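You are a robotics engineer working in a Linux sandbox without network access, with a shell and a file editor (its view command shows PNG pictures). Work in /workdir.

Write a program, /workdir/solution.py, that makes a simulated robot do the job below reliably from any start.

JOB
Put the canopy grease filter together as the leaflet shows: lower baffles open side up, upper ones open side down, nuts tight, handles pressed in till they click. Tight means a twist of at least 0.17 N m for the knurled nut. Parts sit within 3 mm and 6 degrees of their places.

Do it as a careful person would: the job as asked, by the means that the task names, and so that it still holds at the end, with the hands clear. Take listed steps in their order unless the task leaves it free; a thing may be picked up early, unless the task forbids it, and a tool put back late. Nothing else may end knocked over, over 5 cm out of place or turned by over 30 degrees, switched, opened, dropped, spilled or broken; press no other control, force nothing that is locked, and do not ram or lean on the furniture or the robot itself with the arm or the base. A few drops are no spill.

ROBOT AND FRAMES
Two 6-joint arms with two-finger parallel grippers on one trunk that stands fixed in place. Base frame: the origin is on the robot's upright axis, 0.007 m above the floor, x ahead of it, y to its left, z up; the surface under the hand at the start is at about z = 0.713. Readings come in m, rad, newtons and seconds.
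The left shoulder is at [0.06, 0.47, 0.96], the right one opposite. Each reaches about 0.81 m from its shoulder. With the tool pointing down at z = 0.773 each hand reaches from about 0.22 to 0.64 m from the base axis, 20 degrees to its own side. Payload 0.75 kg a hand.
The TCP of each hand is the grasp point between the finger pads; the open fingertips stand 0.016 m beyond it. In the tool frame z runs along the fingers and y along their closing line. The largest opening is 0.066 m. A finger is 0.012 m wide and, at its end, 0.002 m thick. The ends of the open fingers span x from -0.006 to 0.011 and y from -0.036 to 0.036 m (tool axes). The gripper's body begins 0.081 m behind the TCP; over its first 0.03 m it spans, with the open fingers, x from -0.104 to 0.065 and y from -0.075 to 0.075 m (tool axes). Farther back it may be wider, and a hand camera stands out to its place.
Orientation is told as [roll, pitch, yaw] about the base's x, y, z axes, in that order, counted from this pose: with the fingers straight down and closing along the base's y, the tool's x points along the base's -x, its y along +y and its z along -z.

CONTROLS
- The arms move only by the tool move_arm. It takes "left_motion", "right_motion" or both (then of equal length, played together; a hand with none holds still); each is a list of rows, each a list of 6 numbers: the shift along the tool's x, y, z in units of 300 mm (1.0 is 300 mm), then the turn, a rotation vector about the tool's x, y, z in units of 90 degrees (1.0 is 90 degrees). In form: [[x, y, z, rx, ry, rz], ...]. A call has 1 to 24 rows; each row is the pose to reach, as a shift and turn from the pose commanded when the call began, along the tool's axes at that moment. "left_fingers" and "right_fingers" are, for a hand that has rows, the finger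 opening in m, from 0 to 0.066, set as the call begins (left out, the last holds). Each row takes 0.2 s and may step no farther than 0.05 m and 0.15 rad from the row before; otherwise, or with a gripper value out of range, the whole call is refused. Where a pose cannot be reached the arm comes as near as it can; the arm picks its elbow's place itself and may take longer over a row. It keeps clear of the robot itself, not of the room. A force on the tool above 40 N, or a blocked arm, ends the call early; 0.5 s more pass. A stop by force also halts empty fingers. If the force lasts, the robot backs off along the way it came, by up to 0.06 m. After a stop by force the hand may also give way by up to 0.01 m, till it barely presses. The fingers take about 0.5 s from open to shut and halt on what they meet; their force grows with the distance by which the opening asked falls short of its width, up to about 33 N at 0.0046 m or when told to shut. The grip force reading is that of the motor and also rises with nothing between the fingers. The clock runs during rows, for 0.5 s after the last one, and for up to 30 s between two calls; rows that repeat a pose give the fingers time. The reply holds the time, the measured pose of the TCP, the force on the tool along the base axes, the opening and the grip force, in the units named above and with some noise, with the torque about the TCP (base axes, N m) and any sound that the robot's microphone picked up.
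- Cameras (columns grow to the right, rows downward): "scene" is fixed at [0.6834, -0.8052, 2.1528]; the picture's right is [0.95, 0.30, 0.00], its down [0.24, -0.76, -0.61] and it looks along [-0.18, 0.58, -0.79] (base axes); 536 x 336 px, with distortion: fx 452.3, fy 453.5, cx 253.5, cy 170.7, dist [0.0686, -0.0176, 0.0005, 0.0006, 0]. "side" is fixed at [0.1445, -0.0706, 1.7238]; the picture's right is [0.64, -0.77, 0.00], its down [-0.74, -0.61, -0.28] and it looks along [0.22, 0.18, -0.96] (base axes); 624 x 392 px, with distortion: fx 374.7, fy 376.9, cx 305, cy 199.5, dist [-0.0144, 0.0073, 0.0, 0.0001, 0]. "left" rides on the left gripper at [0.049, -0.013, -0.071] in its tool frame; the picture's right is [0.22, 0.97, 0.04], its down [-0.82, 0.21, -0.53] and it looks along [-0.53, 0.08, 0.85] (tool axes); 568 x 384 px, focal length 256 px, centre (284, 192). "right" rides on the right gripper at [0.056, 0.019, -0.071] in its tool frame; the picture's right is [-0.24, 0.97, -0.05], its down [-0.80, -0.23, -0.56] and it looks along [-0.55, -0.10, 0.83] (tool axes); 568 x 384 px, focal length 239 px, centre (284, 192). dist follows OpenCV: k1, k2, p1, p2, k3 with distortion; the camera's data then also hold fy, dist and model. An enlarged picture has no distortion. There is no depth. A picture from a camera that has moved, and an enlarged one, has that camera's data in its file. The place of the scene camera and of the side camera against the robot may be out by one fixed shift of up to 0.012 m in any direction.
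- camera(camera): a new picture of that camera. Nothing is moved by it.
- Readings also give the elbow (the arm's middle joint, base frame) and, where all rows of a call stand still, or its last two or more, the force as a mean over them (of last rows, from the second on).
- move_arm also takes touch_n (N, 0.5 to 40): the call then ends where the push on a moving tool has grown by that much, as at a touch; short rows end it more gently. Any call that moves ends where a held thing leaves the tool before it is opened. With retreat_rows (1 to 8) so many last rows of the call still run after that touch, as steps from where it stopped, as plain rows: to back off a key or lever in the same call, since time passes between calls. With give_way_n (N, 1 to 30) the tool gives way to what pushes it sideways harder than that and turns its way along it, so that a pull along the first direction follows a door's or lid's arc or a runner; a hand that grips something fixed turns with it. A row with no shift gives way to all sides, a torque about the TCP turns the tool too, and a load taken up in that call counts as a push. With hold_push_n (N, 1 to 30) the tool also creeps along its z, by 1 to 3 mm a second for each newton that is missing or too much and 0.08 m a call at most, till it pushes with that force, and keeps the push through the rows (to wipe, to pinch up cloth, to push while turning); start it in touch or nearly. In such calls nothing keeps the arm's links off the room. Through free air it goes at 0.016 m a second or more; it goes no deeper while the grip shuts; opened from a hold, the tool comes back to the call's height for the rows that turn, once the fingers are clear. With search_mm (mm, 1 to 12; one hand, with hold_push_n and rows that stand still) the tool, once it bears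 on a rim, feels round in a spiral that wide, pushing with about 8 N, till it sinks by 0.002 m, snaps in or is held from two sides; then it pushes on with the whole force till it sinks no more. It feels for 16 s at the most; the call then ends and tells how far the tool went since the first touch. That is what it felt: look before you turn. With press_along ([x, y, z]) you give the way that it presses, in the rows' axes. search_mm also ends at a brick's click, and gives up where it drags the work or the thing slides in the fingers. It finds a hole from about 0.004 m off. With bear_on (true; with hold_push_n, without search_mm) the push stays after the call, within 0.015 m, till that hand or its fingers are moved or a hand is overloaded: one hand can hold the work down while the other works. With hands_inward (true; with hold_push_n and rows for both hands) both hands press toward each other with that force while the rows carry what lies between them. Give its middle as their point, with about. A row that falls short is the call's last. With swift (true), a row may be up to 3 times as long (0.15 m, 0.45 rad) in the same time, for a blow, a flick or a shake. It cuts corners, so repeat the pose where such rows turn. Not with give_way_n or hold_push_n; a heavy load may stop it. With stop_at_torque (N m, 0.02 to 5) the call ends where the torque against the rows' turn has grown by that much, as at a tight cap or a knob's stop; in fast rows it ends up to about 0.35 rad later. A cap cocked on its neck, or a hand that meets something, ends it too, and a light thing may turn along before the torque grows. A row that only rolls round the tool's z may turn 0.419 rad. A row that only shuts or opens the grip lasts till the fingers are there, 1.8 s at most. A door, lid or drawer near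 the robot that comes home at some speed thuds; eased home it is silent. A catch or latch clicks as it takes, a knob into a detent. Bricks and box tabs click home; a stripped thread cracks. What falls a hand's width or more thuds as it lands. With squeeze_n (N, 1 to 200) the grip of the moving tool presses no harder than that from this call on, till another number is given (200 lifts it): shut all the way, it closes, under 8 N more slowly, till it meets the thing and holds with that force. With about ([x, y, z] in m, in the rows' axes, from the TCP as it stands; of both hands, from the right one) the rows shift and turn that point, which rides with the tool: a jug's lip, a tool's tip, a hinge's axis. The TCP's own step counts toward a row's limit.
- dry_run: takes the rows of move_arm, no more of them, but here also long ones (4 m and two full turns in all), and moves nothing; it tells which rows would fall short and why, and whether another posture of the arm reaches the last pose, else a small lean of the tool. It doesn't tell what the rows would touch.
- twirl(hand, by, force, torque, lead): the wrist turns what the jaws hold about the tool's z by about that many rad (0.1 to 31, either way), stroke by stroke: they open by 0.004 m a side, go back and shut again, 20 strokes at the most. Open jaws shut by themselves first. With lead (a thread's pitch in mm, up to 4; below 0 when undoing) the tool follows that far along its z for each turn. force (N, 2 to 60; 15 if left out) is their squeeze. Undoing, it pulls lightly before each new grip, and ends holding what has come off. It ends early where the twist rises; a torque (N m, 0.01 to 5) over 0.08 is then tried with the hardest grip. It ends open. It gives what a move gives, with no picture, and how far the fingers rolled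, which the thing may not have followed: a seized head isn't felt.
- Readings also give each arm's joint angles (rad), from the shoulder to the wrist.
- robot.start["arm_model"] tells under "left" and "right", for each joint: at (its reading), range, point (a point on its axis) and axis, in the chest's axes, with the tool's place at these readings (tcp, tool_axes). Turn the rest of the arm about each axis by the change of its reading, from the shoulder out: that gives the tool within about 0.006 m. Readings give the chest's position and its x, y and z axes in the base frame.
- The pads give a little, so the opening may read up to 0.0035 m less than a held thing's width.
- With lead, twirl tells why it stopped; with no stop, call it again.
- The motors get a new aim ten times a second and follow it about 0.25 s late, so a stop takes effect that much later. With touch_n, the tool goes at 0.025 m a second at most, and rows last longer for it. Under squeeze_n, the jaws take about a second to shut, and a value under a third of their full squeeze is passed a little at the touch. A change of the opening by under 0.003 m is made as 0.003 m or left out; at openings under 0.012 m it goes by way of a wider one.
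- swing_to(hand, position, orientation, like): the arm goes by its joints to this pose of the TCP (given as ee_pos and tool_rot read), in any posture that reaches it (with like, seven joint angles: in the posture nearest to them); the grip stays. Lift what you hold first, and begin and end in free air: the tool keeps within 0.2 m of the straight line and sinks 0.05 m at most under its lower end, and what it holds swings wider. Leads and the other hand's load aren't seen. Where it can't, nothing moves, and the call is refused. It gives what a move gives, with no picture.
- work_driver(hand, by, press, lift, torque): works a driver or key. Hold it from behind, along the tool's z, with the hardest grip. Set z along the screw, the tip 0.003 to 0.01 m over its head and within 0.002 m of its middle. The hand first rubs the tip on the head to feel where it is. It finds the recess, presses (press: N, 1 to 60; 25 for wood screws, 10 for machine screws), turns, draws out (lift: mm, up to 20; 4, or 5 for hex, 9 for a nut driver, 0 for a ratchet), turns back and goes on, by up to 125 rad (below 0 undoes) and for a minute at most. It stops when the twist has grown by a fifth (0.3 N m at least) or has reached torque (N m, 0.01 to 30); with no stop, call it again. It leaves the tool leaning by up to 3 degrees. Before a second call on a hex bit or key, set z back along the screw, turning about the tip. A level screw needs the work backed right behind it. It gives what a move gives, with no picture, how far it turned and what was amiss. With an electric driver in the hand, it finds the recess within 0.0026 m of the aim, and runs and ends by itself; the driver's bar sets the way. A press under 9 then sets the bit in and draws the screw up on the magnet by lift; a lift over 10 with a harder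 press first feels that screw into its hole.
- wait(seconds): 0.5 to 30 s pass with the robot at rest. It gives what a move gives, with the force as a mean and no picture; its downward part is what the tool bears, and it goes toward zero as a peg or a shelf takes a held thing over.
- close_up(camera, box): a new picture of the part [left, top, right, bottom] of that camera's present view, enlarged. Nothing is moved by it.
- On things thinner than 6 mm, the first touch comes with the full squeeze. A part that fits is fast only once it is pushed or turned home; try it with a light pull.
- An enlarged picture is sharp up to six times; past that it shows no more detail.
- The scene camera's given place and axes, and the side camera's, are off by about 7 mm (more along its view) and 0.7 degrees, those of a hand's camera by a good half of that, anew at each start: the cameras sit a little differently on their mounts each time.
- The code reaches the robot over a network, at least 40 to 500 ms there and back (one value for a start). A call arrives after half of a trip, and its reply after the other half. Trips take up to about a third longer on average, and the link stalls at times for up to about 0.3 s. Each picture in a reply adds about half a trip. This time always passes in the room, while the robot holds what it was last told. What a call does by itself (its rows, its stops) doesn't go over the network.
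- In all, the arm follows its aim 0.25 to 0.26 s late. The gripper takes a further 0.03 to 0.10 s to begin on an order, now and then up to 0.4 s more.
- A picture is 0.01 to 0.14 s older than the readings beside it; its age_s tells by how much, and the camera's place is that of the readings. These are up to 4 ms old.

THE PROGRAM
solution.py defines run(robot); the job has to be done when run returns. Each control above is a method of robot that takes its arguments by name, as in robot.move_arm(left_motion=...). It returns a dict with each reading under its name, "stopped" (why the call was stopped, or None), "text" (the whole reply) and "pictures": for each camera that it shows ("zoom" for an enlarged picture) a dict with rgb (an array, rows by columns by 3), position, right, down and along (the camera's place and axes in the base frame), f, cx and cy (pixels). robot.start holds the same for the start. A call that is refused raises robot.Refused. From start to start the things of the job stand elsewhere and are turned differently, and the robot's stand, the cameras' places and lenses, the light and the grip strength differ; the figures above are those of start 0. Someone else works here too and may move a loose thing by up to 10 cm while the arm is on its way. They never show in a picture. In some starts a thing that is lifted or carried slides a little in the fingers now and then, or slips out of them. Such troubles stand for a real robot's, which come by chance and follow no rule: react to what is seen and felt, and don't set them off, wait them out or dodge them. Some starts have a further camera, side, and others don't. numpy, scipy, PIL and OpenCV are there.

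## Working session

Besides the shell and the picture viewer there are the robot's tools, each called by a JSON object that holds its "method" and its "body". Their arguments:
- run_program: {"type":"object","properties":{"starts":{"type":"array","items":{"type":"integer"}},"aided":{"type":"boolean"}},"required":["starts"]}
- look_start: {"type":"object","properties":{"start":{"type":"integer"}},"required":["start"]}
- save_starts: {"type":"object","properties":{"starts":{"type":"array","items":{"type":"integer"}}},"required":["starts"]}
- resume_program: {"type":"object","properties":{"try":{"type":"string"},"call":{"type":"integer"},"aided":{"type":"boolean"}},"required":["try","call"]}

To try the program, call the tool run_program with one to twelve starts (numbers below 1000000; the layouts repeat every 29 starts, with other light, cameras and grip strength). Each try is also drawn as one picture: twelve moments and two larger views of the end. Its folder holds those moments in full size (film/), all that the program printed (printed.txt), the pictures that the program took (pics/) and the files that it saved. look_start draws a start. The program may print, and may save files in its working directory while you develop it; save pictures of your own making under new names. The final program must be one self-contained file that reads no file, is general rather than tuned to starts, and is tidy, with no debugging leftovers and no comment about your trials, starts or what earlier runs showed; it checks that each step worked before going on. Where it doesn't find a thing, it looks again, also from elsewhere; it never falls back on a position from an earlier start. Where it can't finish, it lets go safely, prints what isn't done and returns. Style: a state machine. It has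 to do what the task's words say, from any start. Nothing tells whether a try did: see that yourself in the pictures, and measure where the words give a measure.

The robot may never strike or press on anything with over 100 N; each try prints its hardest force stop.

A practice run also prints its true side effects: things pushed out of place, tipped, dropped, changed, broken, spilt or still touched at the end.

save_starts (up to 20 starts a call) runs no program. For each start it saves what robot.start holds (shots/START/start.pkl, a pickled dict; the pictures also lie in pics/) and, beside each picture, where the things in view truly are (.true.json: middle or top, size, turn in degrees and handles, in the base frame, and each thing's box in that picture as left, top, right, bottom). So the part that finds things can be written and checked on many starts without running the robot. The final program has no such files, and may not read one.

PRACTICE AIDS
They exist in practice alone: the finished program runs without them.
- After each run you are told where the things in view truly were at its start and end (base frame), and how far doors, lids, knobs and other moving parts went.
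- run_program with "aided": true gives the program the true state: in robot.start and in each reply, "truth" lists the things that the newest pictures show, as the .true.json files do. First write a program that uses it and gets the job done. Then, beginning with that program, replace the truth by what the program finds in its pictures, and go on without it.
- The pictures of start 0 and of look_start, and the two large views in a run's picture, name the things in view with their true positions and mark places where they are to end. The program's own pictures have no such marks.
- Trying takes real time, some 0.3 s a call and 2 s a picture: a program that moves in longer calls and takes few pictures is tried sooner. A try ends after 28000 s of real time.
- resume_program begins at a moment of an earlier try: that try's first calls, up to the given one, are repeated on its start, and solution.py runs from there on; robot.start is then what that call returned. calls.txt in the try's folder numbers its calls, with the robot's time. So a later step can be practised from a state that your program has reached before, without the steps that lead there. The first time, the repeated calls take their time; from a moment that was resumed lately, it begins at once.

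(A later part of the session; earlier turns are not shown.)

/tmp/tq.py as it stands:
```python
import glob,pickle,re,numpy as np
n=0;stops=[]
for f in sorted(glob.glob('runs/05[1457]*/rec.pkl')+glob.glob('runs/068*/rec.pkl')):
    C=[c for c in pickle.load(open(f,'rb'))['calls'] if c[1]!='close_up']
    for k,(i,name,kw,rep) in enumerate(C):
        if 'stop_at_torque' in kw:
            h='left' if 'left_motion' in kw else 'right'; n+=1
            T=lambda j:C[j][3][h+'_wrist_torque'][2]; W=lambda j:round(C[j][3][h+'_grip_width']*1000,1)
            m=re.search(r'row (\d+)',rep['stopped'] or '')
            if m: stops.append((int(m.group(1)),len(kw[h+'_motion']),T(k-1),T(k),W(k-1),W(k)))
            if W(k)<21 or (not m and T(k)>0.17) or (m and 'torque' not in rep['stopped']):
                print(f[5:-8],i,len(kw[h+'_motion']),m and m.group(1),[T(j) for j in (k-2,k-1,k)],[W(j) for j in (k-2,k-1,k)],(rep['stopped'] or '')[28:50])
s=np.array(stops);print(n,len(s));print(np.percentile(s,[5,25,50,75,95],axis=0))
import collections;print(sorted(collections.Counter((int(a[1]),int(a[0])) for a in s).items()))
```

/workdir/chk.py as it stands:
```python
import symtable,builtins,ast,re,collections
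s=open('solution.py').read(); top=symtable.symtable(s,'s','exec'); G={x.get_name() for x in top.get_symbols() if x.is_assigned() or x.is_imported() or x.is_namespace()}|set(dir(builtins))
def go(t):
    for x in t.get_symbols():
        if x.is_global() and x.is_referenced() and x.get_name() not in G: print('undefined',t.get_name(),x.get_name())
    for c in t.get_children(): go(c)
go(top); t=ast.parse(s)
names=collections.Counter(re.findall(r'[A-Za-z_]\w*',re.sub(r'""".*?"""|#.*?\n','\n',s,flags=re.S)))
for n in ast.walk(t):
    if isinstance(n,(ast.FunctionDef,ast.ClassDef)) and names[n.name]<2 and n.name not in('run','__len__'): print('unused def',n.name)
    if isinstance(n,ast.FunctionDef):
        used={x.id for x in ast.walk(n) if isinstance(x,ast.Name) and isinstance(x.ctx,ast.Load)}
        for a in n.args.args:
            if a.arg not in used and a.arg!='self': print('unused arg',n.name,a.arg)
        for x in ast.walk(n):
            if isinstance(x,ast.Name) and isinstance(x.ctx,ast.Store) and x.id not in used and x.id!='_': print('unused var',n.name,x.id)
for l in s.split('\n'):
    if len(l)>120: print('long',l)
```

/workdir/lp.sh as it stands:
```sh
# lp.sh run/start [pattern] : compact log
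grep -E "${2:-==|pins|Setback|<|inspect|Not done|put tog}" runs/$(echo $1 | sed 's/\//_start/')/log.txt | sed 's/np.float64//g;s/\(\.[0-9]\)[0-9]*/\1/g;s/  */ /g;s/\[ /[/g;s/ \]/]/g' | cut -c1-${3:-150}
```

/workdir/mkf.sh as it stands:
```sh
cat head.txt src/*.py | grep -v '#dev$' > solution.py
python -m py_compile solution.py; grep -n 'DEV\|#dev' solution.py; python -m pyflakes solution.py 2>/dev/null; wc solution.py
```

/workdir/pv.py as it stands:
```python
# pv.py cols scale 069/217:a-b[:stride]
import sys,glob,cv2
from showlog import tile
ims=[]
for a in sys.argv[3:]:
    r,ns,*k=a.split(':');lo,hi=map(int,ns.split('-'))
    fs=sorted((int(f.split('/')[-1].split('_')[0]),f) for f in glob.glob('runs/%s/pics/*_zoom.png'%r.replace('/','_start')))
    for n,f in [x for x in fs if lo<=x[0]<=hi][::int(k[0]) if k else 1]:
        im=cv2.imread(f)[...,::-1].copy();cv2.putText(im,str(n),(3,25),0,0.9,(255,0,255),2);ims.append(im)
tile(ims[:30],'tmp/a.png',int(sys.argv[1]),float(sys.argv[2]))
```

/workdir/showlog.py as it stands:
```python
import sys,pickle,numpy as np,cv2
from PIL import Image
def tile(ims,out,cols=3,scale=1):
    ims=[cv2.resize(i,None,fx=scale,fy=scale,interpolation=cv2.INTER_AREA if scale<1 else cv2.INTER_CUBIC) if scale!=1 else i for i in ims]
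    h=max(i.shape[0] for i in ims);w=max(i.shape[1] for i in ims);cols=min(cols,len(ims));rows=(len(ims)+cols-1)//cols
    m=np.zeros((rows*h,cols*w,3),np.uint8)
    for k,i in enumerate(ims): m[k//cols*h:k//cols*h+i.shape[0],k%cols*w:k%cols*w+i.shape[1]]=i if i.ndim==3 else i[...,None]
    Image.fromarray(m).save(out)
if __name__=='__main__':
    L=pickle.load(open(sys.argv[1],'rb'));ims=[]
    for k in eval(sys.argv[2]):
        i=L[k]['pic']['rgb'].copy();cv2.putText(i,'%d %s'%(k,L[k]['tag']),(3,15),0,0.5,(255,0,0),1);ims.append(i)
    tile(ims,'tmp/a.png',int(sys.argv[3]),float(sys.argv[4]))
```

{"method": "run_program", "body": {"starts": [232,233,234,235,236,237,238,239,240,241]}}

```text
start 232: the program ran to its end; ended at 1698 s after 992 calls; force stops 0; side effects: none; picture: runs/073_start232/film.png
truly, at the start (base frame, m): 
truly, at the end (base frame, m): filter frame middle [0.384, 0.141, 0.739], turned -81.0 degrees; baffle middle [0.4, 0.046, 0.724], turned -80.0 degrees; baffle middle [0.393, 0.094, 0.724], turned -80.0 degrees; baffle middle [0.384, 0.141, 0.724], turned -80.0 degrees; baffle middle [0.376, 0.188, 0.724], turned -81.0 degrees; baffle middle [0.368, 0.236, 0.724], turned -81.0 degrees; baffle middle [0.389, 0.116, 0.743], turned 100.0 degrees; baffle middle [0.373, 0.212, 0.743], turned -81.0 degrees; baffle middle [0.396, 0.069, 0.743], turned 100.0 degrees; baffle middle [0.38, 0.164, 0.743], turned 99.0 degrees; spacer comb middle [0.468, 0.155, 0.74], turned 100.0 degrees; clamp bar middle [0.468, 0.155, 0.754], turned -81.0 degrees; spacer comb middle [0.3, 0.127, 0.74], turned -81.0 degrees; clamp bar middle [0.301, 0.127, 0.754], turned -81.0 degrees; filter handle middle [0.301, 0.127, 0.768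], turned 100.0 degrees; filter handle middle [0.468, 0.155, 0.768], turned 99.0 degrees
682 DROP nut; 720 nut sits askew in the fingers
FITTED 19
calls 992 real 2288 cpu 73

start 233: the program ran to its end; ended at 1849 s after 1097 calls; force stops 0; side effects: none; picture: runs/073_start233/film.png
truly, at the start (base frame, m): 
truly, at the end (base frame, m): filter frame middle [0.39, 0.196, 0.739], turned -98.0 degrees; baffle middle [0.397, 0.243, 0.724], turned -98.0 degrees; baffle middle [0.384, 0.148, 0.724], turned -98.0 degrees; baffle middle [0.39, 0.196, 0.724], turned 82.0 degrees; baffle middle [0.377, 0.101, 0.724], turned 82.0 degrees; baffle middle [0.404, 0.291, 0.724], turned 82.0 degrees; baffle middle [0.394, 0.219, 0.743], turned 82.0 degrees; baffle middle [0.38, 0.124, 0.743], turned 82.0 degrees; baffle middle [0.386, 0.171, 0.743], turned 82.0 degrees; baffle middle [0.4, 0.266, 0.743], turned 82.0 degrees; spacer comb middle [0.305, 0.208, 0.741], turned -98.0 degrees; clamp bar middle [0.473, 0.184, 0.754], turned -98.0 degrees; spacer comb middle [0.473, 0.184, 0.741], turned -98.0 degrees; clamp bar middle [0.305, 0.209, 0.754], turned -98.0 degrees; filter handle middle [0.305, 0.209, 0.769], turned 82.0 degrees; filter handle middle [0.473, 0.184, 0.769], turned 82.0 degrees
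145 baffle does not go in
FITTED 19
calls 1097 real 2517 cpu 96

start 234: the program ran to its end; ended at 1870 s after 1069 calls; force stops 0; side effects: none; picture: runs/073_start234/film.png
truly, at the start (base frame, m): 
truly, at the end (base frame, m): filter frame middle [0.402, 0.216, 0.736], turned -89.0 degrees; baffle middle [0.404, 0.168, 0.721], turned -89.0 degrees; baffle middle [0.403, 0.216, 0.721], turned -89.0 degrees; baffle middle [0.401, 0.312, 0.721], turned -89.0 degrees; baffle middle [0.402, 0.264, 0.721], turned 91.0 degrees; baffle middle [0.404, 0.12, 0.721], turned -89.0 degrees; baffle middle [0.402, 0.192, 0.74], turned 91.0 degrees; baffle middle [0.4, 0.288, 0.74], turned 91.0 degrees; baffle middle [0.404, 0.143, 0.74], turned 91.0 degrees; baffle middle [0.402, 0.24, 0.74], turned 91.0 degrees; spacer comb middle [0.486, 0.217, 0.738], turned -89.0 degrees; clamp bar middle [0.487, 0.218, 0.751], turned -89.0 degrees; spacer comb middle [0.317, 0.214, 0.738], turned -89.0 degrees; clamp bar middle [0.317, 0.215, 0.751], turned -89.0 degrees; filter handle middle [0.487, 0.218, 0.766], turned -89.0 degrees; filter handle middle [0.317, 0.215, 0.766], turned -89.0 degrees
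64 nut is not where it was
FITTED 19
calls 1069 real 2546 cpu 75

start 235: the program ran to its end; ended at 1626 s after 945 calls; force stops 0; side effects: none; picture: runs/073_start235/film.png
truly, at the start (base frame, m): 
truly, at the end (base frame, m): filter frame middle [0.366, 0.196, 0.74], turned -91.0 degrees; baffle middle [0.366, 0.147, 0.725], turned -91.0 degrees; baffle middle [0.365, 0.1, 0.725], turned -91.0 degrees; baffle middle [0.367, 0.243, 0.725], turned 89.0 degrees; baffle middle [0.367, 0.195, 0.725], turned -91.0 degrees; baffle middle [0.368, 0.291, 0.725], turned -91.0 degrees; baffle middle [0.368, 0.266, 0.744], turned 89.0 degrees; baffle middle [0.367, 0.218, 0.744], turned 89.0 degrees; baffle middle [0.366, 0.122, 0.744], turned 89.0 degrees; baffle middle [0.366, 0.171, 0.744], turned 89.0 degrees; spacer comb middle [0.281, 0.196, 0.741], turned -91.0 degrees; clamp bar middle [0.451, 0.194, 0.755], turned -91.0 degrees; spacer comb middle [0.45, 0.194, 0.741], turned 89.0 degrees; clamp bar middle [0.281, 0.196, 0.755], turned -91.0 degrees; filter handle middle [0.451, 0.194, 0.769], turned 90.0 degrees; filter handle middle [0.281, 0.196, 0.769], turned 89.0 degrees

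FITTED 19
calls 945 real 2084 cpu 65

start 236: the program ran to its end; ended at 2024 s after 1078 calls; force stops 0; side effects: none; picture: runs/073_start236/film.png
truly, at the start (base frame, m): 
truly, at the end (base frame, m): filter frame middle [0.375, 0.169, 0.754], turned -100.0 degrees; baffle middle [0.367, 0.121, 0.739], turned -100.0 degrees; baffle middle [0.383, 0.216, 0.739], turned 80.0 degrees; baffle middle [0.376, 0.168, 0.739], turned -100.0 degrees; baffle middle [0.391, 0.264, 0.739], turned -100.0 degrees; baffle middle [0.358, 0.075, 0.739], turned 80.0 degrees; baffle middle [0.388, 0.239, 0.758], turned 80.0 degrees; baffle middle [0.363, 0.098, 0.758], turned 81.0 degrees; baffle middle [0.379, 0.192, 0.758], turned 80.0 degrees; baffle middle [0.372, 0.146, 0.758], turned 80.0 degrees; spacer comb middle [0.291, 0.183, 0.755], turned -100.0 degrees; clamp bar middle [0.459, 0.154, 0.769], turned -100.0 degrees; spacer comb middle [0.459, 0.155, 0.755], turned -100.0 degrees; clamp bar middle [0.292, 0.184, 0.769], turned -100.0 degrees; filter handle middle [0.459, 0.154, 0.783], turned 80.0 degrees; filter handle middle [0.292, 0.184, 0.783], turned 80.0 degrees
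371 baffle does not lie in its seat; 394 DROP baffle
FITTED 19
calls 1078 real 2643 cpu 144

start 237: the program ran to its end; ended at 2577 s after 1313 calls; force stops 0; side effects: none; picture: runs/073_start237/film.png
truly, at the start (base frame, m): 
truly, at the end (base frame, m): filter frame middle [0.415, 0.227, 0.755], turned -88.0 degrees; baffle middle [0.416, 0.179, 0.74], turned -88.0 degrees; baffle middle [0.414, 0.275, 0.74], turned -88.0 degrees; baffle middle [0.413, 0.323, 0.74], turned -89.0 degrees; baffle middle [0.416, 0.227, 0.74], turned -88.0 degrees; baffle middle [0.418, 0.131, 0.74], turned -88.0 degrees; baffle middle [0.414, 0.299, 0.759], turned 91.0 degrees; baffle middle [0.414, 0.252, 0.759], turned 92.0 degrees; baffle middle [0.418, 0.155, 0.759], turned 92.0 degrees; baffle middle [0.416, 0.203, 0.759], turned -88.0 degrees; spacer comb middle [0.5, 0.23, 0.757], turned 91.0 degrees; clamp bar middle [0.331, 0.224, 0.77], turned -88.0 degrees; spacer comb middle [0.331, 0.225, 0.757], turned -88.0 degrees; clamp bar middle [0.5, 0.228, 0.77], turned -89.0 degrees; filter handle middle [0.5, 0.228, 0.785], turned -89.0 degrees; filter handle middle [0.331, 0.224, 0.785], turned -88.0 degrees
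384 comb does not go on; 908 nut sits askew in the fingers; 1016 DROP nut
FITTED 19
calls 1313 real 3194 cpu 123

start 238: the program ran to its end; ended at 2288 s after 1092 calls; force stops 0; side effects: none; picture: runs/073_start238/film.png
truly, at the start (base frame, m): 
truly, at the end (base frame, m): filter frame middle [0.418, 0.086, 0.739], turned -104.0 degrees; baffle middle [0.406, 0.039, 0.724], turned -104.0 degrees; baffle middle [0.417, 0.086, 0.724], turned -104.0 degrees; baffle middle [0.431, 0.133, 0.724], turned 76.0 degrees; baffle middle [0.394, -0.006, 0.724], turned 75.0 degrees; baffle middle [0.442, 0.179, 0.724], turned 76.0 degrees; baffle middle [0.424, 0.109, 0.743], turned 76.0 degrees; baffle middle [0.436, 0.156, 0.743], turned 76.0 degrees; baffle middle [0.4, 0.016, 0.743], turned 76.0 degrees; baffle middle [0.412, 0.062, 0.743], turned 76.0 degrees; spacer comb middle [0.335, 0.107, 0.741], turned -104.0 degrees; clamp bar middle [0.5, 0.066, 0.754], turned -104.0 degrees; spacer comb middle [0.501, 0.066, 0.741], turned 76.0 degrees; clamp bar middle [0.336, 0.108, 0.754], turned -104.0 degrees; filter handle middle [0.5, 0.066, 0.769], turned 76.0 degrees; filter handle middle [0.336, 0.108, 0.769], turned 75.0 degrees

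FITTED 19
calls 1092 real 2962 cpu 73

start 239: the program ran to its end; ended at 1813 s after 1036 calls; force stops 0; side effects: none; picture: runs/073_start239/film.png
truly, at the start (base frame, m): 
truly, at the end (base frame, m): filter frame middle [0.372, 0.177, 0.753], turned -94.0 degrees; baffle middle [0.369, 0.13, 0.738], turned -94.0 degrees; baffle middle [0.375, 0.225, 0.738], turned 86.0 degrees; baffle middle [0.379, 0.273, 0.738], turned -94.0 degrees; baffle middle [0.372, 0.177, 0.738], turned -94.0 degrees; baffle middle [0.365, 0.082, 0.738], turned 86.0 degrees; baffle middle [0.373, 0.201, 0.757], turned 86.0 degrees; baffle middle [0.378, 0.248, 0.757], turned 86.0 degrees; baffle middle [0.368, 0.105, 0.757], turned 86.0 degrees; baffle middle [0.37, 0.153, 0.757], turned 86.0 degrees; spacer comb middle [0.288, 0.183, 0.755], turned -94.0 degrees; clamp bar middle [0.457, 0.171, 0.768], turned -94.0 degrees; spacer comb middle [0.457, 0.171, 0.755], turned -94.0 degrees; clamp bar middle [0.287, 0.183, 0.768], turned -94.0 degrees; filter handle middle [0.287, 0.183, 0.783], turned -94.0 degrees; filter handle middle [0.457, 0.171, 0.783], turned 86.0 degrees
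452 DROP strip; 747 nut sits askew in the fingers
FITTED 19
calls 1036 real 2295 cpu 85

start 240: the program ran to its end; ended at 1858 s after 1096 calls; force stops 0; side effects: none; picture: runs/073_start240/film.png
truly, at the start (base frame, m): 
truly, at the end (base frame, m): filter frame middle [0.404, 0.21, 0.75], turned -94.0 degrees; baffle middle [0.401, 0.162, 0.735], turned -94.0 degrees; baffle middle [0.405, 0.211, 0.735], turned -94.0 degrees; baffle middle [0.398, 0.115, 0.735], turned -94.0 degrees; baffle middle [0.408, 0.258, 0.735], turned -94.0 degrees; baffle middle [0.412, 0.306, 0.735], turned -94.0 degrees; baffle middle [0.41, 0.281, 0.754], turned 86.0 degrees; baffle middle [0.399, 0.138, 0.754], turned 86.0 degrees; baffle middle [0.406, 0.235, 0.754], turned 86.0 degrees; baffle middle [0.402, 0.186, 0.754], turned -94.0 degrees; spacer comb middle [0.489, 0.204, 0.752], turned -94.0 degrees; clamp bar middle [0.489, 0.204, 0.765], turned -94.0 degrees; spacer comb middle [0.319, 0.216, 0.752], turned -94.0 degrees; clamp bar middle [0.319, 0.216, 0.765], turned -94.0 degrees; filter handle middle [0.489, 0.204, 0.78], turned -94.0 degrees; filter handle middle [0.319, 0.216, 0.78], turned 86.0 degrees
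377 fingers don't get round the baffle; 550 strip does not lie in its seat
FITTED 19
calls 1096 real 2464 cpu 107

start 241: the program ran to its end; ended at 2475 s after 1246 calls; force stops 0; side effects: none; picture: runs/073_start241/film.png
truly, at the start (base frame, m): 
truly, at the end (base frame, m): filter frame middle [0.423, 0.228, 0.753], turned -107.0 degrees; baffle middle [0.438, 0.274, 0.738], turned 73.0 degrees; baffle middle [0.41, 0.181, 0.738], turned -107.0 degrees; baffle middle [0.423, 0.227, 0.738], turned 73.0 degrees; baffle middle [0.451, 0.319, 0.738], turned 73.0 degrees; baffle middle [0.396, 0.135, 0.738], turned -107.0 degrees; baffle middle [0.416, 0.205, 0.757], turned 74.0 degrees; baffle middle [0.43, 0.251, 0.757], turned 74.0 degrees; baffle middle [0.444, 0.297, 0.757], turned 73.0 degrees; baffle middle [0.402, 0.16, 0.757], turned 74.0 degrees; spacer comb middle [0.504, 0.204, 0.754], turned -107.0 degrees; clamp bar middle [0.504, 0.203, 0.768], turned -107.0 degrees; spacer comb middle [0.342, 0.252, 0.754], turned -107.0 degrees; clamp bar middle [0.342, 0.253, 0.768], turned -107.0 degrees; filter handle middle [0.342, 0.253, 0.782], turned 73.0 degrees; filter handle middle [0.504, 0.203, 0.782], turned 74.0 degrees
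172 baffle is not where it was; 537 baffle is not where it was; 558 baffle is not where it was; 578 baffle is not where it was; 610 baffle is not where it was; 1169 handle can't be taken that way; 1171 handle can't be taken that way
FITTED 19
calls 1246 real 3308 cpu 206
```

```bash
cd /workdir && sed "s#glob.glob('runs/05\[1457\]\*/rec.pkl')+glob.glob('runs/068\*/rec.pkl')#glob.glob('runs/073*/rec.pkl')#" /tmp/tq.py > /tmp/tq2.py && python /tmp/tq2.py; for s in 232 233 234 235 236 237 238 239 240 241; do sh lp.sh 073/$s 'tight|loose' | sed 's/  */ /g' | cut -c1-200; done
```

```text
485 40
[[ 1.1850e+01  2.3000e+01 -5.0000e-04 -2.9050e-01  2.2195e+01  2.2000e+01]
 [ 1.3000e+01  2.3000e+01  2.0000e-02 -2.4250e-01  2.2300e+01  2.2200e+01]
 [ 1.4000e+01  2.3000e+01  5.0000e-02 -2.0500e-01  2.2300e+01  2.2300e+01]
 [ 1.6000e+01  2.3000e+01  7.0000e-02 -1.4000e-01  2.2600e+01  2.2300e+01]
 [ 2.1000e+01  2.3000e+01  1.0050e-01 -8.9500e-02  2.2805e+01  2.2705e+01]]
[((23, 5), 1), ((23, 9), 1), ((23, 12), 3), ((23, 13), 9), ((23, 14), 12), ((23, 15), 2), ((23, 16), 4), ((23, 18), 1), ((23, 19), 2), ((23, 20), 2), ((23, 21), 2), ((23, 23), 1)]
579 tight [0.1 0.1 0.1 0.1 0.1 0.2 0.2 0.2 0.2 0.2 0.2] 0.0 0.0
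668 tight [0.1 0.1 0.1 0.0 -0.0 0.0 0.1 0.1 0.3 0.2] 0.0 0.0
817 tight [0.0 0.1 0.1 0.2 0.3 0.2] 0.0 0.0
922 tight [0.1 0.0 0.1 0.0 0.0 0.1 0.2 0.2 0.3] 0.0 0.0
690 tight [0.2 0.2 0.1 0.2 0.1 0.0 0.0 0.1 0. 0.1 0.1 0.2 0.2 0.3] 0.0 0.0
785 tight [0.2 0.2 0.1 0.1 0.1 0.0 0.0 0.0 0.0 0.1 0.1 0.2 0.2] 0.0 0.0
871 tight [0.3 0.3] 0.0 0.0
979 tight [0.0 0.1 0.0 -0.0 0.1 0.2 0.2 0.3 0.3] 0.0 0.0
684 tight [0.1 0.2 0.2 0.1 0.0 0.0 -0.0 0.0 0.1 0.2 0.2 0.2 0.3 0.3] 0.0 0.0
784 tight [0.2 0.2 0.2 0.1 0.1 0.1 0.1 0. 0.1 0.1 0.2 0.3 0.3] 0.0 0.0
877 tight [0.1 0.1 0.1 0.0 0.1 0.2 0.2 0.3 0.3] 0.0 0.0
987 tight [-0.0 0.1 0.1 0.1 0.2 0.2 0.2 0.2 0.2] 0.0 0.0
574 tight [0.1 0.1 0.1 0.1 0.2 0.3 0.3] 0.0 0.0
667 tight [0.1 0.2 0.2 0.1 0.1 0.0 0.0 0.0 0.0 0.2 0.1 0.2 0.3 0.2] 0.0 0.0
757 tight [0.1 0.0 0.1 0.2 0.2 0.3 0.3] 0.0 0.0
873 tight [0.2 0.2 0.2 0.2 0.2 0.1 0.2] 0.0 0.0
688 tight [0.0 0.2 0.2 0.2 0.2 0.3 0.2 0.3] 0.0 0.0
776 tight [0.1 0.1 0.2 0.2 0.1 0.2 0.3] 0.0 0.0
869 tight [0.1 0.0 0.1 0.1 0.2 0.2 0.3 0.3] 0.0 0.0
987 tight [0.2 0.2 0.2 0.3 0.3] 0.0 0.0
789 tight [0.2 0.1 0.1 0.1 0.1 0.0 0.0 0.1 0.1 0.2 0.3 0.2] 0.0 0.0
884 tight [0.1 0.0 0.1 0.1 0.3 0.2] 0.0 0.0
1002 tight [0.0 0.1 0.1 0.0 0.1 0.2 0.2 0.2 0.3] 0.0 0.0
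1244 tight [0.0 0.0 0.1 0.1 0.2 0.2 0.2 0.2 0.2 0.2 0.3] 0.0 0.0
653 tight [0.0 0.1 0.1 0.2 0.2 0.2] 0.0 0.0
746 tight [0.0 0.0 0.1 0.2 0.2 0.2 0.2 0.2 0.2 0.3] 0.0 0.0
836 tight [0.1 0.0 0.0 0.1 0.1 0.2 0.2 0.3 0.2] 0.0 0.0
991 tight [0.0 0.1 0.0 0.0 0.0 0.0 0.1 0.2 0.3] 0.0 0.0
630 tight [0.2 0.3 0.2] 0.0 0.0
729 tight [0.1 0.2 0.2 0.2 0.2 0.2] 0.0 0.0
836 tight [0.0 0.1 0.2 0.2 0.2 0.2 0.1 0.3 0.3] 0.0 0.0
943 tight [0.2 0.2 0.3] 0.0 0.0
706 tight [0.1 0.0 -0.0 0.0 0.1 0.1 0.2 0.1 0.2 0.2 0.2 0.2 0.3] 0.0 0.0
796 tight [0.1 0.2 0.2 0.2 0.2 0.2] 0.0 0.0
893 tight [0.1 0.1 0.1 0.1 0.0 0.0 0.0 0.1 0.0 0.2 0.2 0.2 0.2 0.2] 0.0 0.0
1009 tight [0.0 0.0 0.1 0.2 0.2 0.3 0.2] 0.0 0.0
877 tight [0.0 0.1 0.0 0.1 0.2 0.2 0.1 0.3 0.3] 0.0 0.0
968 tight [0.0 0.0 0.0 0.0 0.1 0.2 0.2 0.1 0.2 0.3 0.2 0.3] 0.0 0.0
1063 tight [0.0 0.0 0.0 0.0 0.0 0.1 0.2 0.2 0.2 0.3 0.2] 0.0 0.0
1165 tight [0.0 0.0 0.0 0.1 0.1 0.2 0.2 0.2 0.2 0.3] 0.0 0.0
```

```bash
cd /workdir && sh mkf.sh && python chk.py; grep -n -i -E "#dev|DEV|pickle|open\(|start [0-9]|truth|trial|earlier run" solution.py | head; grep -n "print(" solution.py; sed -n 1,40p solution.py
```

```text
  2871  17817 148230 solution.py
134:    """Covariance of a step, from its standard deviations along the given axes."""
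2807:        print(f"Setback: {trouble}")
2861:        print("Not done: " + ", ".join(undone) if undone else "The filter is put together.")
"""Puts the canopy grease filter together.

The leaflet's order is: five lower baffles open side up, two combs, four upper baffles open side
down, two clamp strips, four knurled nuts, two handles. Parts are found by fitting their shapes to
the edges in the hand cameras' pictures. The job is a state machine (class Job): each part is
chosen, fetched, brought to its seat, and then inspected or fastened before it is ticked off. After
any setback the hands are freed and the table is looked over again.
"""

import collections
import copy
import functools
import itertools
import re

import cv2
import numpy as np
from scipy.linalg import block_diag
from scipy.ndimage import map_coordinates
from scipy.spatial.transform import Rotation

cv2.setNumThreads(1)

MM = 0.001
DEG = np.pi / 180
UP = np.array([0.0, 0.0, 1.0])
RANDOM = np.random.default_rng(0)


# ---------------------------------------------------------------------------
# Rigid motions. A pose is a 4 x 4 matrix; a step is a shift and a rotation
# vector, both along the base axes, about the pose's own origin.
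# ---------------------------------------------------------------------------

def turn(vector):
    vector = np.asarray(vector, float)
    return cv2.Rodrigues(vector)[0] if vector.ndim == 1 else Rotation.from_rotvec(vector).as_matrix()


def turn_vector(matrix):
```

{"method": "run_program", "body": {"starts": [242,243,244,245,247,248,249,250,251,253]}}

```text
start 242: the program ran to its end; ended at 1848 s after 1050 calls; force stops 0; side effects: none; picture: runs/074_start242/film.png
truly, at the start (base frame, m): 
truly, at the end (base frame, m): filter frame middle [0.415, 0.214, 0.747], turned -102.0 degrees; baffle middle [0.406, 0.166, 0.732], turned -102.0 degrees; baffle middle [0.426, 0.26, 0.732], turned -102.0 degrees; baffle middle [0.435, 0.307, 0.732], turned -102.0 degrees; baffle middle [0.395, 0.119, 0.732], turned 78.0 degrees; baffle middle [0.415, 0.213, 0.732], turned 78.0 degrees; baffle middle [0.431, 0.283, 0.751], turned 78.0 degrees; baffle middle [0.411, 0.19, 0.751], turned 78.0 degrees; baffle middle [0.42, 0.237, 0.751], turned 78.0 degrees; baffle middle [0.399, 0.143, 0.751], turned 78.0 degrees; spacer comb middle [0.499, 0.196, 0.749], turned -102.0 degrees; clamp bar middle [0.498, 0.197, 0.762], turned -102.0 degrees; spacer comb middle [0.332, 0.231, 0.749], turned -102.0 degrees; clamp bar middle [0.332, 0.232, 0.762], turned -102.0 degrees; filter handle middle [0.332, 0.232, 0.777], turned 78.0 degrees; filter handle middle [0.498, 0.197, 0.777], turned 78.0 degrees
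Setback: the baffle is not where it was
Setback: the handle can't be taken that way
The filter is put together.

start 243: the program ran to its end; ended at 2490 s after 1184 calls; force stops 0; side effects: none; picture: runs/074_start243/film.png
truly, at the start (base frame, m): 
truly, at the end (base frame, m): filter frame middle [0.368, 0.173, 0.736], turned -92.0 degrees; baffle middle [0.367, 0.125, 0.721], turned -92.0 degrees; baffle middle [0.371, 0.22, 0.721], turned 88.0 degrees; baffle middle [0.373, 0.269, 0.721], turned 88.0 degrees; baffle middle [0.363, 0.077, 0.721], turned 88.0 degrees; baffle middle [0.368, 0.173, 0.721], turned -92.0 degrees; baffle middle [0.366, 0.149, 0.74], turned 88.0 degrees; baffle middle [0.37, 0.196, 0.74], turned 88.0 degrees; baffle middle [0.371, 0.244, 0.74], turned 88.0 degrees; baffle middle [0.365, 0.101, 0.74], turned 88.0 degrees; spacer comb middle [0.453, 0.17, 0.738], turned 87.0 degrees; clamp bar middle [0.453, 0.169, 0.751], turned -92.0 degrees; spacer comb middle [0.284, 0.175, 0.738], turned -92.0 degrees; clamp bar middle [0.284, 0.176, 0.751], turned -92.0 degrees; filter handle middle [0.284, 0.176, 0.766], turned 88.0 degrees; filter handle middle [0.453, 0.169, 0.766], turned 87.0 degrees
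Setback: the baffle has slipped out of the fingers
Setback: the baffle is not where it was
Setback: the baffle is not where it was
Setback: the nut has slipped out of the fingers
The filter is put together.

start 244: the program ran to its end; ended at 1938 s after 973 calls; force stops 0; side effects: none; picture: runs/074_start244/film.png
truly, at the start (base frame, m): 
truly, at the end (base frame, m): filter frame middle [0.427, 0.227, 0.738], turned -92.0 degrees; baffle middle [0.426, 0.178, 0.723], turned -92.0 degrees; baffle middle [0.426, 0.226, 0.723], turned -92.0 degrees; baffle middle [0.431, 0.322, 0.723], turned 88.0 degrees; baffle middle [0.429, 0.275, 0.723], turned -91.0 degrees; baffle middle [0.425, 0.13, 0.723], turned -92.0 degrees; baffle middle [0.427, 0.25, 0.742], turned 88.0 degrees; baffle middle [0.426, 0.203, 0.742], turned 89.0 degrees; baffle middle [0.424, 0.154, 0.742], turned 88.0 degrees; baffle middle [0.43, 0.298, 0.742], turned 88.0 degrees; spacer comb middle [0.512, 0.224, 0.739], turned -92.0 degrees; clamp bar middle [0.512, 0.223, 0.753], turned -92.0 degrees; spacer comb middle [0.342, 0.229, 0.739], turned -92.0 degrees; clamp bar middle [0.343, 0.229, 0.753], turned -92.0 degrees; filter handle middle [0.343, 0.229, 0.767], turned 88.0 degrees; filter handle middle [0.512, 0.223, 0.767], turned 89.0 degrees
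The filter is put together.

start 245: the program ran to its end; ended at 1706 s after 911 calls; force stops 0; side effects: none; picture: runs/074_start245/film.png
truly, at the start (base frame, m): 
truly, at the end (base frame, m): filter frame middle [0.36, 0.22, 0.75], turned -93.0 degrees; baffle middle [0.356, 0.124, 0.735], turned -93.0 degrees; baffle middle [0.358, 0.173, 0.735], turned -93.0 degrees; baffle middle [0.363, 0.268, 0.735], turned 87.0 degrees; baffle middle [0.365, 0.316, 0.735], turned -93.0 degrees; baffle middle [0.361, 0.22, 0.735], turned -93.0 degrees; baffle middle [0.362, 0.244, 0.754], turned 87.0 degrees; baffle middle [0.359, 0.196, 0.754], turned 87.0 degrees; baffle middle [0.357, 0.148, 0.754], turned 87.0 degrees; baffle middle [0.363, 0.293, 0.754], turned 87.0 degrees; spacer comb middle [0.445, 0.217, 0.751], turned -93.0 degrees; clamp bar middle [0.276, 0.224, 0.765], turned -93.0 degrees; spacer comb middle [0.275, 0.225, 0.751], turned 87.0 degrees; clamp bar middle [0.444, 0.216, 0.765], turned -93.0 degrees; filter handle middle [0.444, 0.216, 0.779], turned 87.0 degrees; filter handle middle [0.276, 0.224, 0.779], turned 87.0 degrees
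The filter is put together.

start 247: the program ran to its end; ended at 1828 s after 970 calls; force stops 0; side effects: none; picture: runs/074_start247/film.png
truly, at the start (base frame, m): 
truly, at the end (base frame, m): filter frame middle [0.377, 0.201, 0.746], turned -95.0 degrees; baffle middle [0.373, 0.153, 0.731], turned -95.0 degrees; baffle middle [0.376, 0.2, 0.731], turned -95.0 degrees; baffle middle [0.386, 0.296, 0.731], turned -95.0 degrees; baffle middle [0.381, 0.249, 0.731], turned 85.0 degrees; baffle middle [0.369, 0.105, 0.731], turned 86.0 degrees; baffle middle [0.379, 0.224, 0.75], turned 85.0 degrees; baffle middle [0.375, 0.176, 0.75], turned 86.0 degrees; baffle middle [0.371, 0.129, 0.75], turned 85.0 degrees; baffle middle [0.382, 0.272, 0.75], turned 85.0 degrees; spacer comb middle [0.461, 0.193, 0.748], turned 85.0 degrees; clamp bar middle [0.462, 0.193, 0.761], turned -95.0 degrees; spacer comb middle [0.292, 0.207, 0.748], turned -95.0 degrees; clamp bar middle [0.292, 0.208, 0.761], turned -95.0 degrees; filter handle middle [0.462, 0.193, 0.776], turned 85.0 degrees; filter handle middle [0.292, 0.208, 0.776], turned -95.0 degrees
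The filter is put together.

start 248: the simulator could not run this start; take another

start 249: the simulator could not run this start; take another

start 250: the simulator could not run this start; take another

start 251: the program ran to its end; ended at 1838 s after 1000 calls; force stops 0; side effects: none; picture: runs/074_start251/film.png
truly, at the start (base frame, m): 
truly, at the end (base frame, m): filter frame middle [0.366, 0.19, 0.747], turned -90.0 degrees; baffle middle [0.367, 0.142, 0.732], turned -90.0 degrees; baffle middle [0.368, 0.094, 0.732], turned -90.0 degrees; baffle middle [0.366, 0.286, 0.732], turned -90.0 degrees; baffle middle [0.367, 0.237, 0.732], turned -90.0 degrees; baffle middle [0.367, 0.19, 0.732], turned -90.0 degrees; baffle middle [0.366, 0.166, 0.751], turned 91.0 degrees; baffle middle [0.367, 0.214, 0.751], turned 91.0 degrees; baffle middle [0.366, 0.118, 0.751], turned 90.0 degrees; baffle middle [0.365, 0.262, 0.751], turned 90.0 degrees; spacer comb middle [0.282, 0.19, 0.749], turned -90.0 degrees; clamp bar middle [0.281, 0.19, 0.762], turned -90.0 degrees; spacer comb middle [0.451, 0.19, 0.749], turned 90.0 degrees; clamp bar middle [0.452, 0.19, 0.762], turned -90.0 degrees; filter handle middle [0.452, 0.19, 0.777], turned 90.0 degrees; filter handle middle [0.281, 0.19, 0.777], turned 90.0 degrees
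Setback: the baffle does not lie in its seat
The filter is put together.

start 253: the program ran to its end; ended at 2224 s after 1248 calls; force stops 0; side effects: none; picture: runs/074_start253/film.png
truly, at the start (base frame, m): 
truly, at the end (base frame, m): filter frame middle [0.337, 0.175, 0.75], turned -84.0 degrees; baffle middle [0.343, 0.127, 0.735], turned -83.0 degrees; baffle middle [0.337, 0.175, 0.735], turned -84.0 degrees; baffle middle [0.348, 0.08, 0.735], turned -84.0 degrees; baffle middle [0.332, 0.223, 0.735], turned 96.0 degrees; baffle middle [0.326, 0.271, 0.735], turned -84.0 degrees; baffle middle [0.329, 0.245, 0.754], turned 96.0 degrees; baffle middle [0.34, 0.15, 0.754], turned 96.0 degrees; baffle middle [0.335, 0.197, 0.754], turned 96.0 degrees; baffle middle [0.345, 0.102, 0.754], turned 96.0 degrees; spacer comb middle [0.422, 0.183, 0.751], turned -84.0 degrees; clamp bar middle [0.421, 0.184, 0.765], turned -84.0 degrees; spacer comb middle [0.252, 0.165, 0.751], turned -84.0 degrees; clamp bar middle [0.252, 0.165, 0.765], turned -84.0 degrees; filter handle middle [0.252, 0.165, 0.78], turned 96.0 degrees; filter handle middle [0.421, 0.184, 0.78], turned 96.0 degrees
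Setback: the baffle does not go in
Setback: the frame is not where it was
Setback: the nut is not on its stud
The filter is put together.
```

{"method": "run_program", "body": {"starts": [277,278,279]}}

```text
start 277: the program ran to its end; ended at 1902 s after 1013 calls; force stops 0; side effects: none; picture: runs/075_start277/film.png
truly, at the start (base frame, m): 
truly, at the end (base frame, m): filter frame middle [0.382, 0.196, 0.737], turned -93.0 degrees; baffle middle [0.38, 0.148, 0.722], turned -93.0 degrees; baffle middle [0.383, 0.196, 0.722], turned -93.0 degrees; baffle middle [0.389, 0.292, 0.722], turned 87.0 degrees; baffle middle [0.384, 0.244, 0.722], turned -94.0 degrees; baffle middle [0.378, 0.1, 0.722], turned -93.0 degrees; baffle middle [0.384, 0.219, 0.741], turned 87.0 degrees; baffle middle [0.379, 0.124, 0.741], turned 87.0 degrees; baffle middle [0.382, 0.172, 0.741], turned 87.0 degrees; baffle middle [0.387, 0.267, 0.741], turned 87.0 degrees; spacer comb middle [0.297, 0.2, 0.739], turned -93.0 degrees; clamp bar middle [0.297, 0.2, 0.752], turned -93.0 degrees; spacer comb middle [0.468, 0.191, 0.739], turned 87.0 degrees; clamp bar middle [0.468, 0.191, 0.752], turned -93.0 degrees; filter handle middle [0.468, 0.191, 0.767], turned 87.0 degrees; filter handle middle [0.297, 0.2, 0.767], turned -93.0 degrees
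Setback: the baffle is not where it was
Setback: the baffle has slipped out of the fingers
Setback: the handle is not where it was
The filter is put together.

start 278: the program ran to its end; ended at 2019 s after 1067 calls; force stops 0; side effects: none; picture: runs/075_start278/film.png
truly, at the start (base frame, m): 
truly, at the end (base frame, m): filter frame middle [0.363, 0.201, 0.753], turned -82.0 degrees; baffle middle [0.369, 0.153, 0.738], turned -82.0 degrees; baffle middle [0.363, 0.2, 0.738], turned -82.0 degrees; baffle middle [0.35, 0.296, 0.738], turned 98.0 degrees; baffle middle [0.375, 0.106, 0.738], turned -82.0 degrees; baffle middle [0.356, 0.249, 0.738], turned -82.0 degrees; baffle middle [0.359, 0.224, 0.757], turned 98.0 degrees; baffle middle [0.365, 0.177, 0.757], turned 98.0 degrees; baffle middle [0.371, 0.13, 0.757], turned 98.0 degrees; baffle middle [0.353, 0.272, 0.757], turned 98.0 degrees; spacer comb middle [0.278, 0.189, 0.755], turned -82.0 degrees; clamp bar middle [0.279, 0.19, 0.768], turned -82.0 degrees; spacer comb middle [0.447, 0.212, 0.755], turned 98.0 degrees; clamp bar middle [0.447, 0.212, 0.768], turned -83.0 degrees; filter handle middle [0.447, 0.212, 0.783], turned 98.0 degrees; filter handle middle [0.279, 0.19, 0.783], turned -83.0 degrees
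Setback: the baffle is not where it was
Setback: the baffle has slipped out of the fingers
Setback: the baffle does not lie in its seat
The filter is put together.

start 279: the program ran to its end; ended at 2059 s after 1166 calls; force stops 0; side effects: none; picture: runs/075_start279/film.png
truly, at the start (base frame, m): 
truly, at the end (base frame, m): filter frame middle [0.362, 0.181, 0.749], turned -91.0 degrees; baffle middle [0.361, 0.085, 0.734], turned -91.0 degrees; baffle middle [0.361, 0.134, 0.734], turned -91.0 degrees; baffle middle [0.364, 0.229, 0.734], turned -91.0 degrees; baffle middle [0.362, 0.182, 0.734], turned -91.0 degrees; baffle middle [0.365, 0.278, 0.734], turned -91.0 degrees; baffle middle [0.363, 0.205, 0.753], turned 89.0 degrees; baffle middle [0.361, 0.109, 0.753], turned 89.0 degrees; baffle middle [0.363, 0.157, 0.753], turned 89.0 degrees; baffle middle [0.364, 0.253, 0.753], turned 89.0 degrees; spacer comb middle [0.277, 0.183, 0.751], turned -91.0 degrees; clamp bar middle [0.447, 0.18, 0.764], turned -91.0 degrees; spacer comb middle [0.447, 0.18, 0.751], turned 89.0 degrees; clamp bar middle [0.278, 0.183, 0.764], turned -91.0 degrees; filter handle middle [0.278, 0.183, 0.779], turned 89.0 degrees; filter handle middle [0.447, 0.18, 0.779], turned 89.0 degrees
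Setback: the baffle has slipped out of the fingers
Setback: the baffle is not between the fingers
Setback: the nut has slipped out of the fingers
The filter is put together.
```

```bash
cd /workdir && cp solution.py old/final_074.py; ls runs | grep 074; ls runs/074_start253/pics | grep png | sort -n | tail -1; python pv.py 6 0.4 074/253:700-1250:3
```

```text
074_start242
074_start243
074_start244
074_start245
074_start247
074_start248
074_start249
074_start250
074_start251
074_start253
1315_zoom.png
```

View /workdir/tmp/a.png

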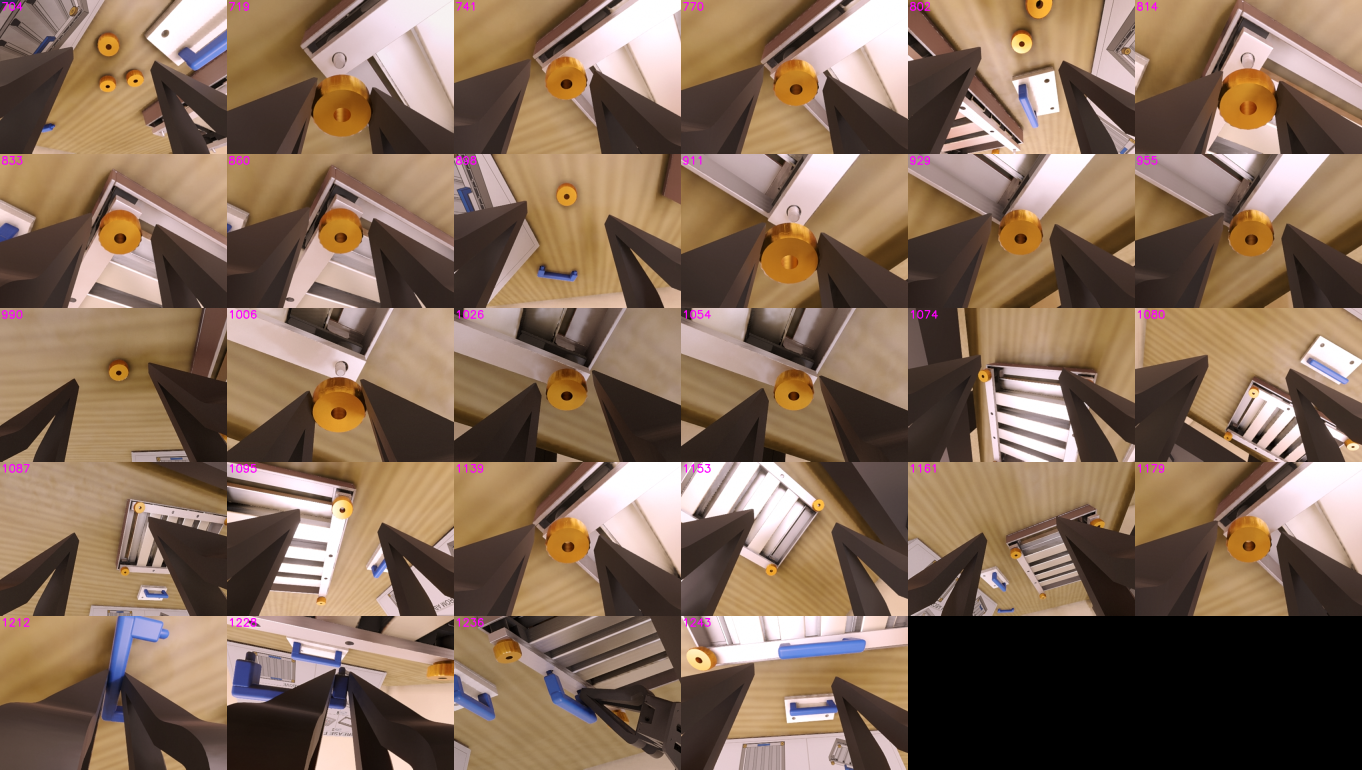

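```bash
cd /workdir && for s in 248 249 250; do echo $s; ls -la runs/074_start$s; ls runs/074_start$s/pics 2>/dev/null | wc -l; tail -3 runs/074_start$s/calls.txt runs/074_start$s/printed.txt 2>/dev/null; done; dmesg 2>/dev/null | grep -i -E "oom|killed" | tail -5
python pv.py 5 0.45 074/253:1045-1074:1 074/253:1128-1150:1 074/253:1175-1205:1; cp tmp/a.png tmp/b.png
python - <<'EOF'
import glob,cv2
from showlog import tile
ims=[]
for r in ['074_start%d'%s for s in (242,243,244,245,247,251,253)]+['075_start%d'%s for s in (277,278,279)]:
    fs=sorted((int(f.split('/')[-1].split('_')[0]),f) for f in glob.glob('runs/%s/pics/*_zoom.png'%r))
    for n,f in fs[-3:]:
        im=cv2.imread(f)[...,::-1].copy();cv2.putText(im,r[-3:],(3,30),0,1.1,(255,0,255),2);ims.append(im)
tile(ims,'tmp/a.png',6,0.45)
EOF
cmp solution.py runs/075_start279/solution.py && cmp solution.py runs/074_start242/solution.py && echo same
```

```text
248
total 240
drwxr-xr-x   4 agent agent   4096 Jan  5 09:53 .
drwxr-xr-x 187 agent agent   4096 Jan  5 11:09 ..
drwxr-xr-x   2 agent agent  53248 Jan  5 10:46 .link
drwxr-xr-x   2 agent agent  20480 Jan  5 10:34 pics
-rw-r--r--   1 agent agent     40 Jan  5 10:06 printed.txt
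-rw-r--r--   1 agent agent 148230 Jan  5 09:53 solution.py
460
249
total 224
drwxr-xr-x   4 agent agent   4096 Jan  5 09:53 .
drwxr-xr-x 187 agent agent   4096 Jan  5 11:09 ..
drwxr-xr-x   2 agent agent  40960 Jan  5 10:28 .link
drwxr-xr-x   2 agent agent  20480 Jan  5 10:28 pics
-rw-r--r--   1 agent agent    369 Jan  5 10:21 printed.txt
-rw-r--r--   1 agent agent 148230 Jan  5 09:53 solution.py
568
250
total 236
drwxr-xr-x   4 agent agent   4096 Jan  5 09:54 .
drwxr-xr-x 187 agent agent   4096 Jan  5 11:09 ..
drwxr-xr-x   2 agent agent  53248 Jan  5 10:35 .link
drwxr-xr-x   2 agent agent  20480 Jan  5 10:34 pics
-rw-r--r--   1 agent agent     86 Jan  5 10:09 printed.txt
-rw-r--r--   1 agent agent 148230 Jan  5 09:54 solution.py
440
same
```

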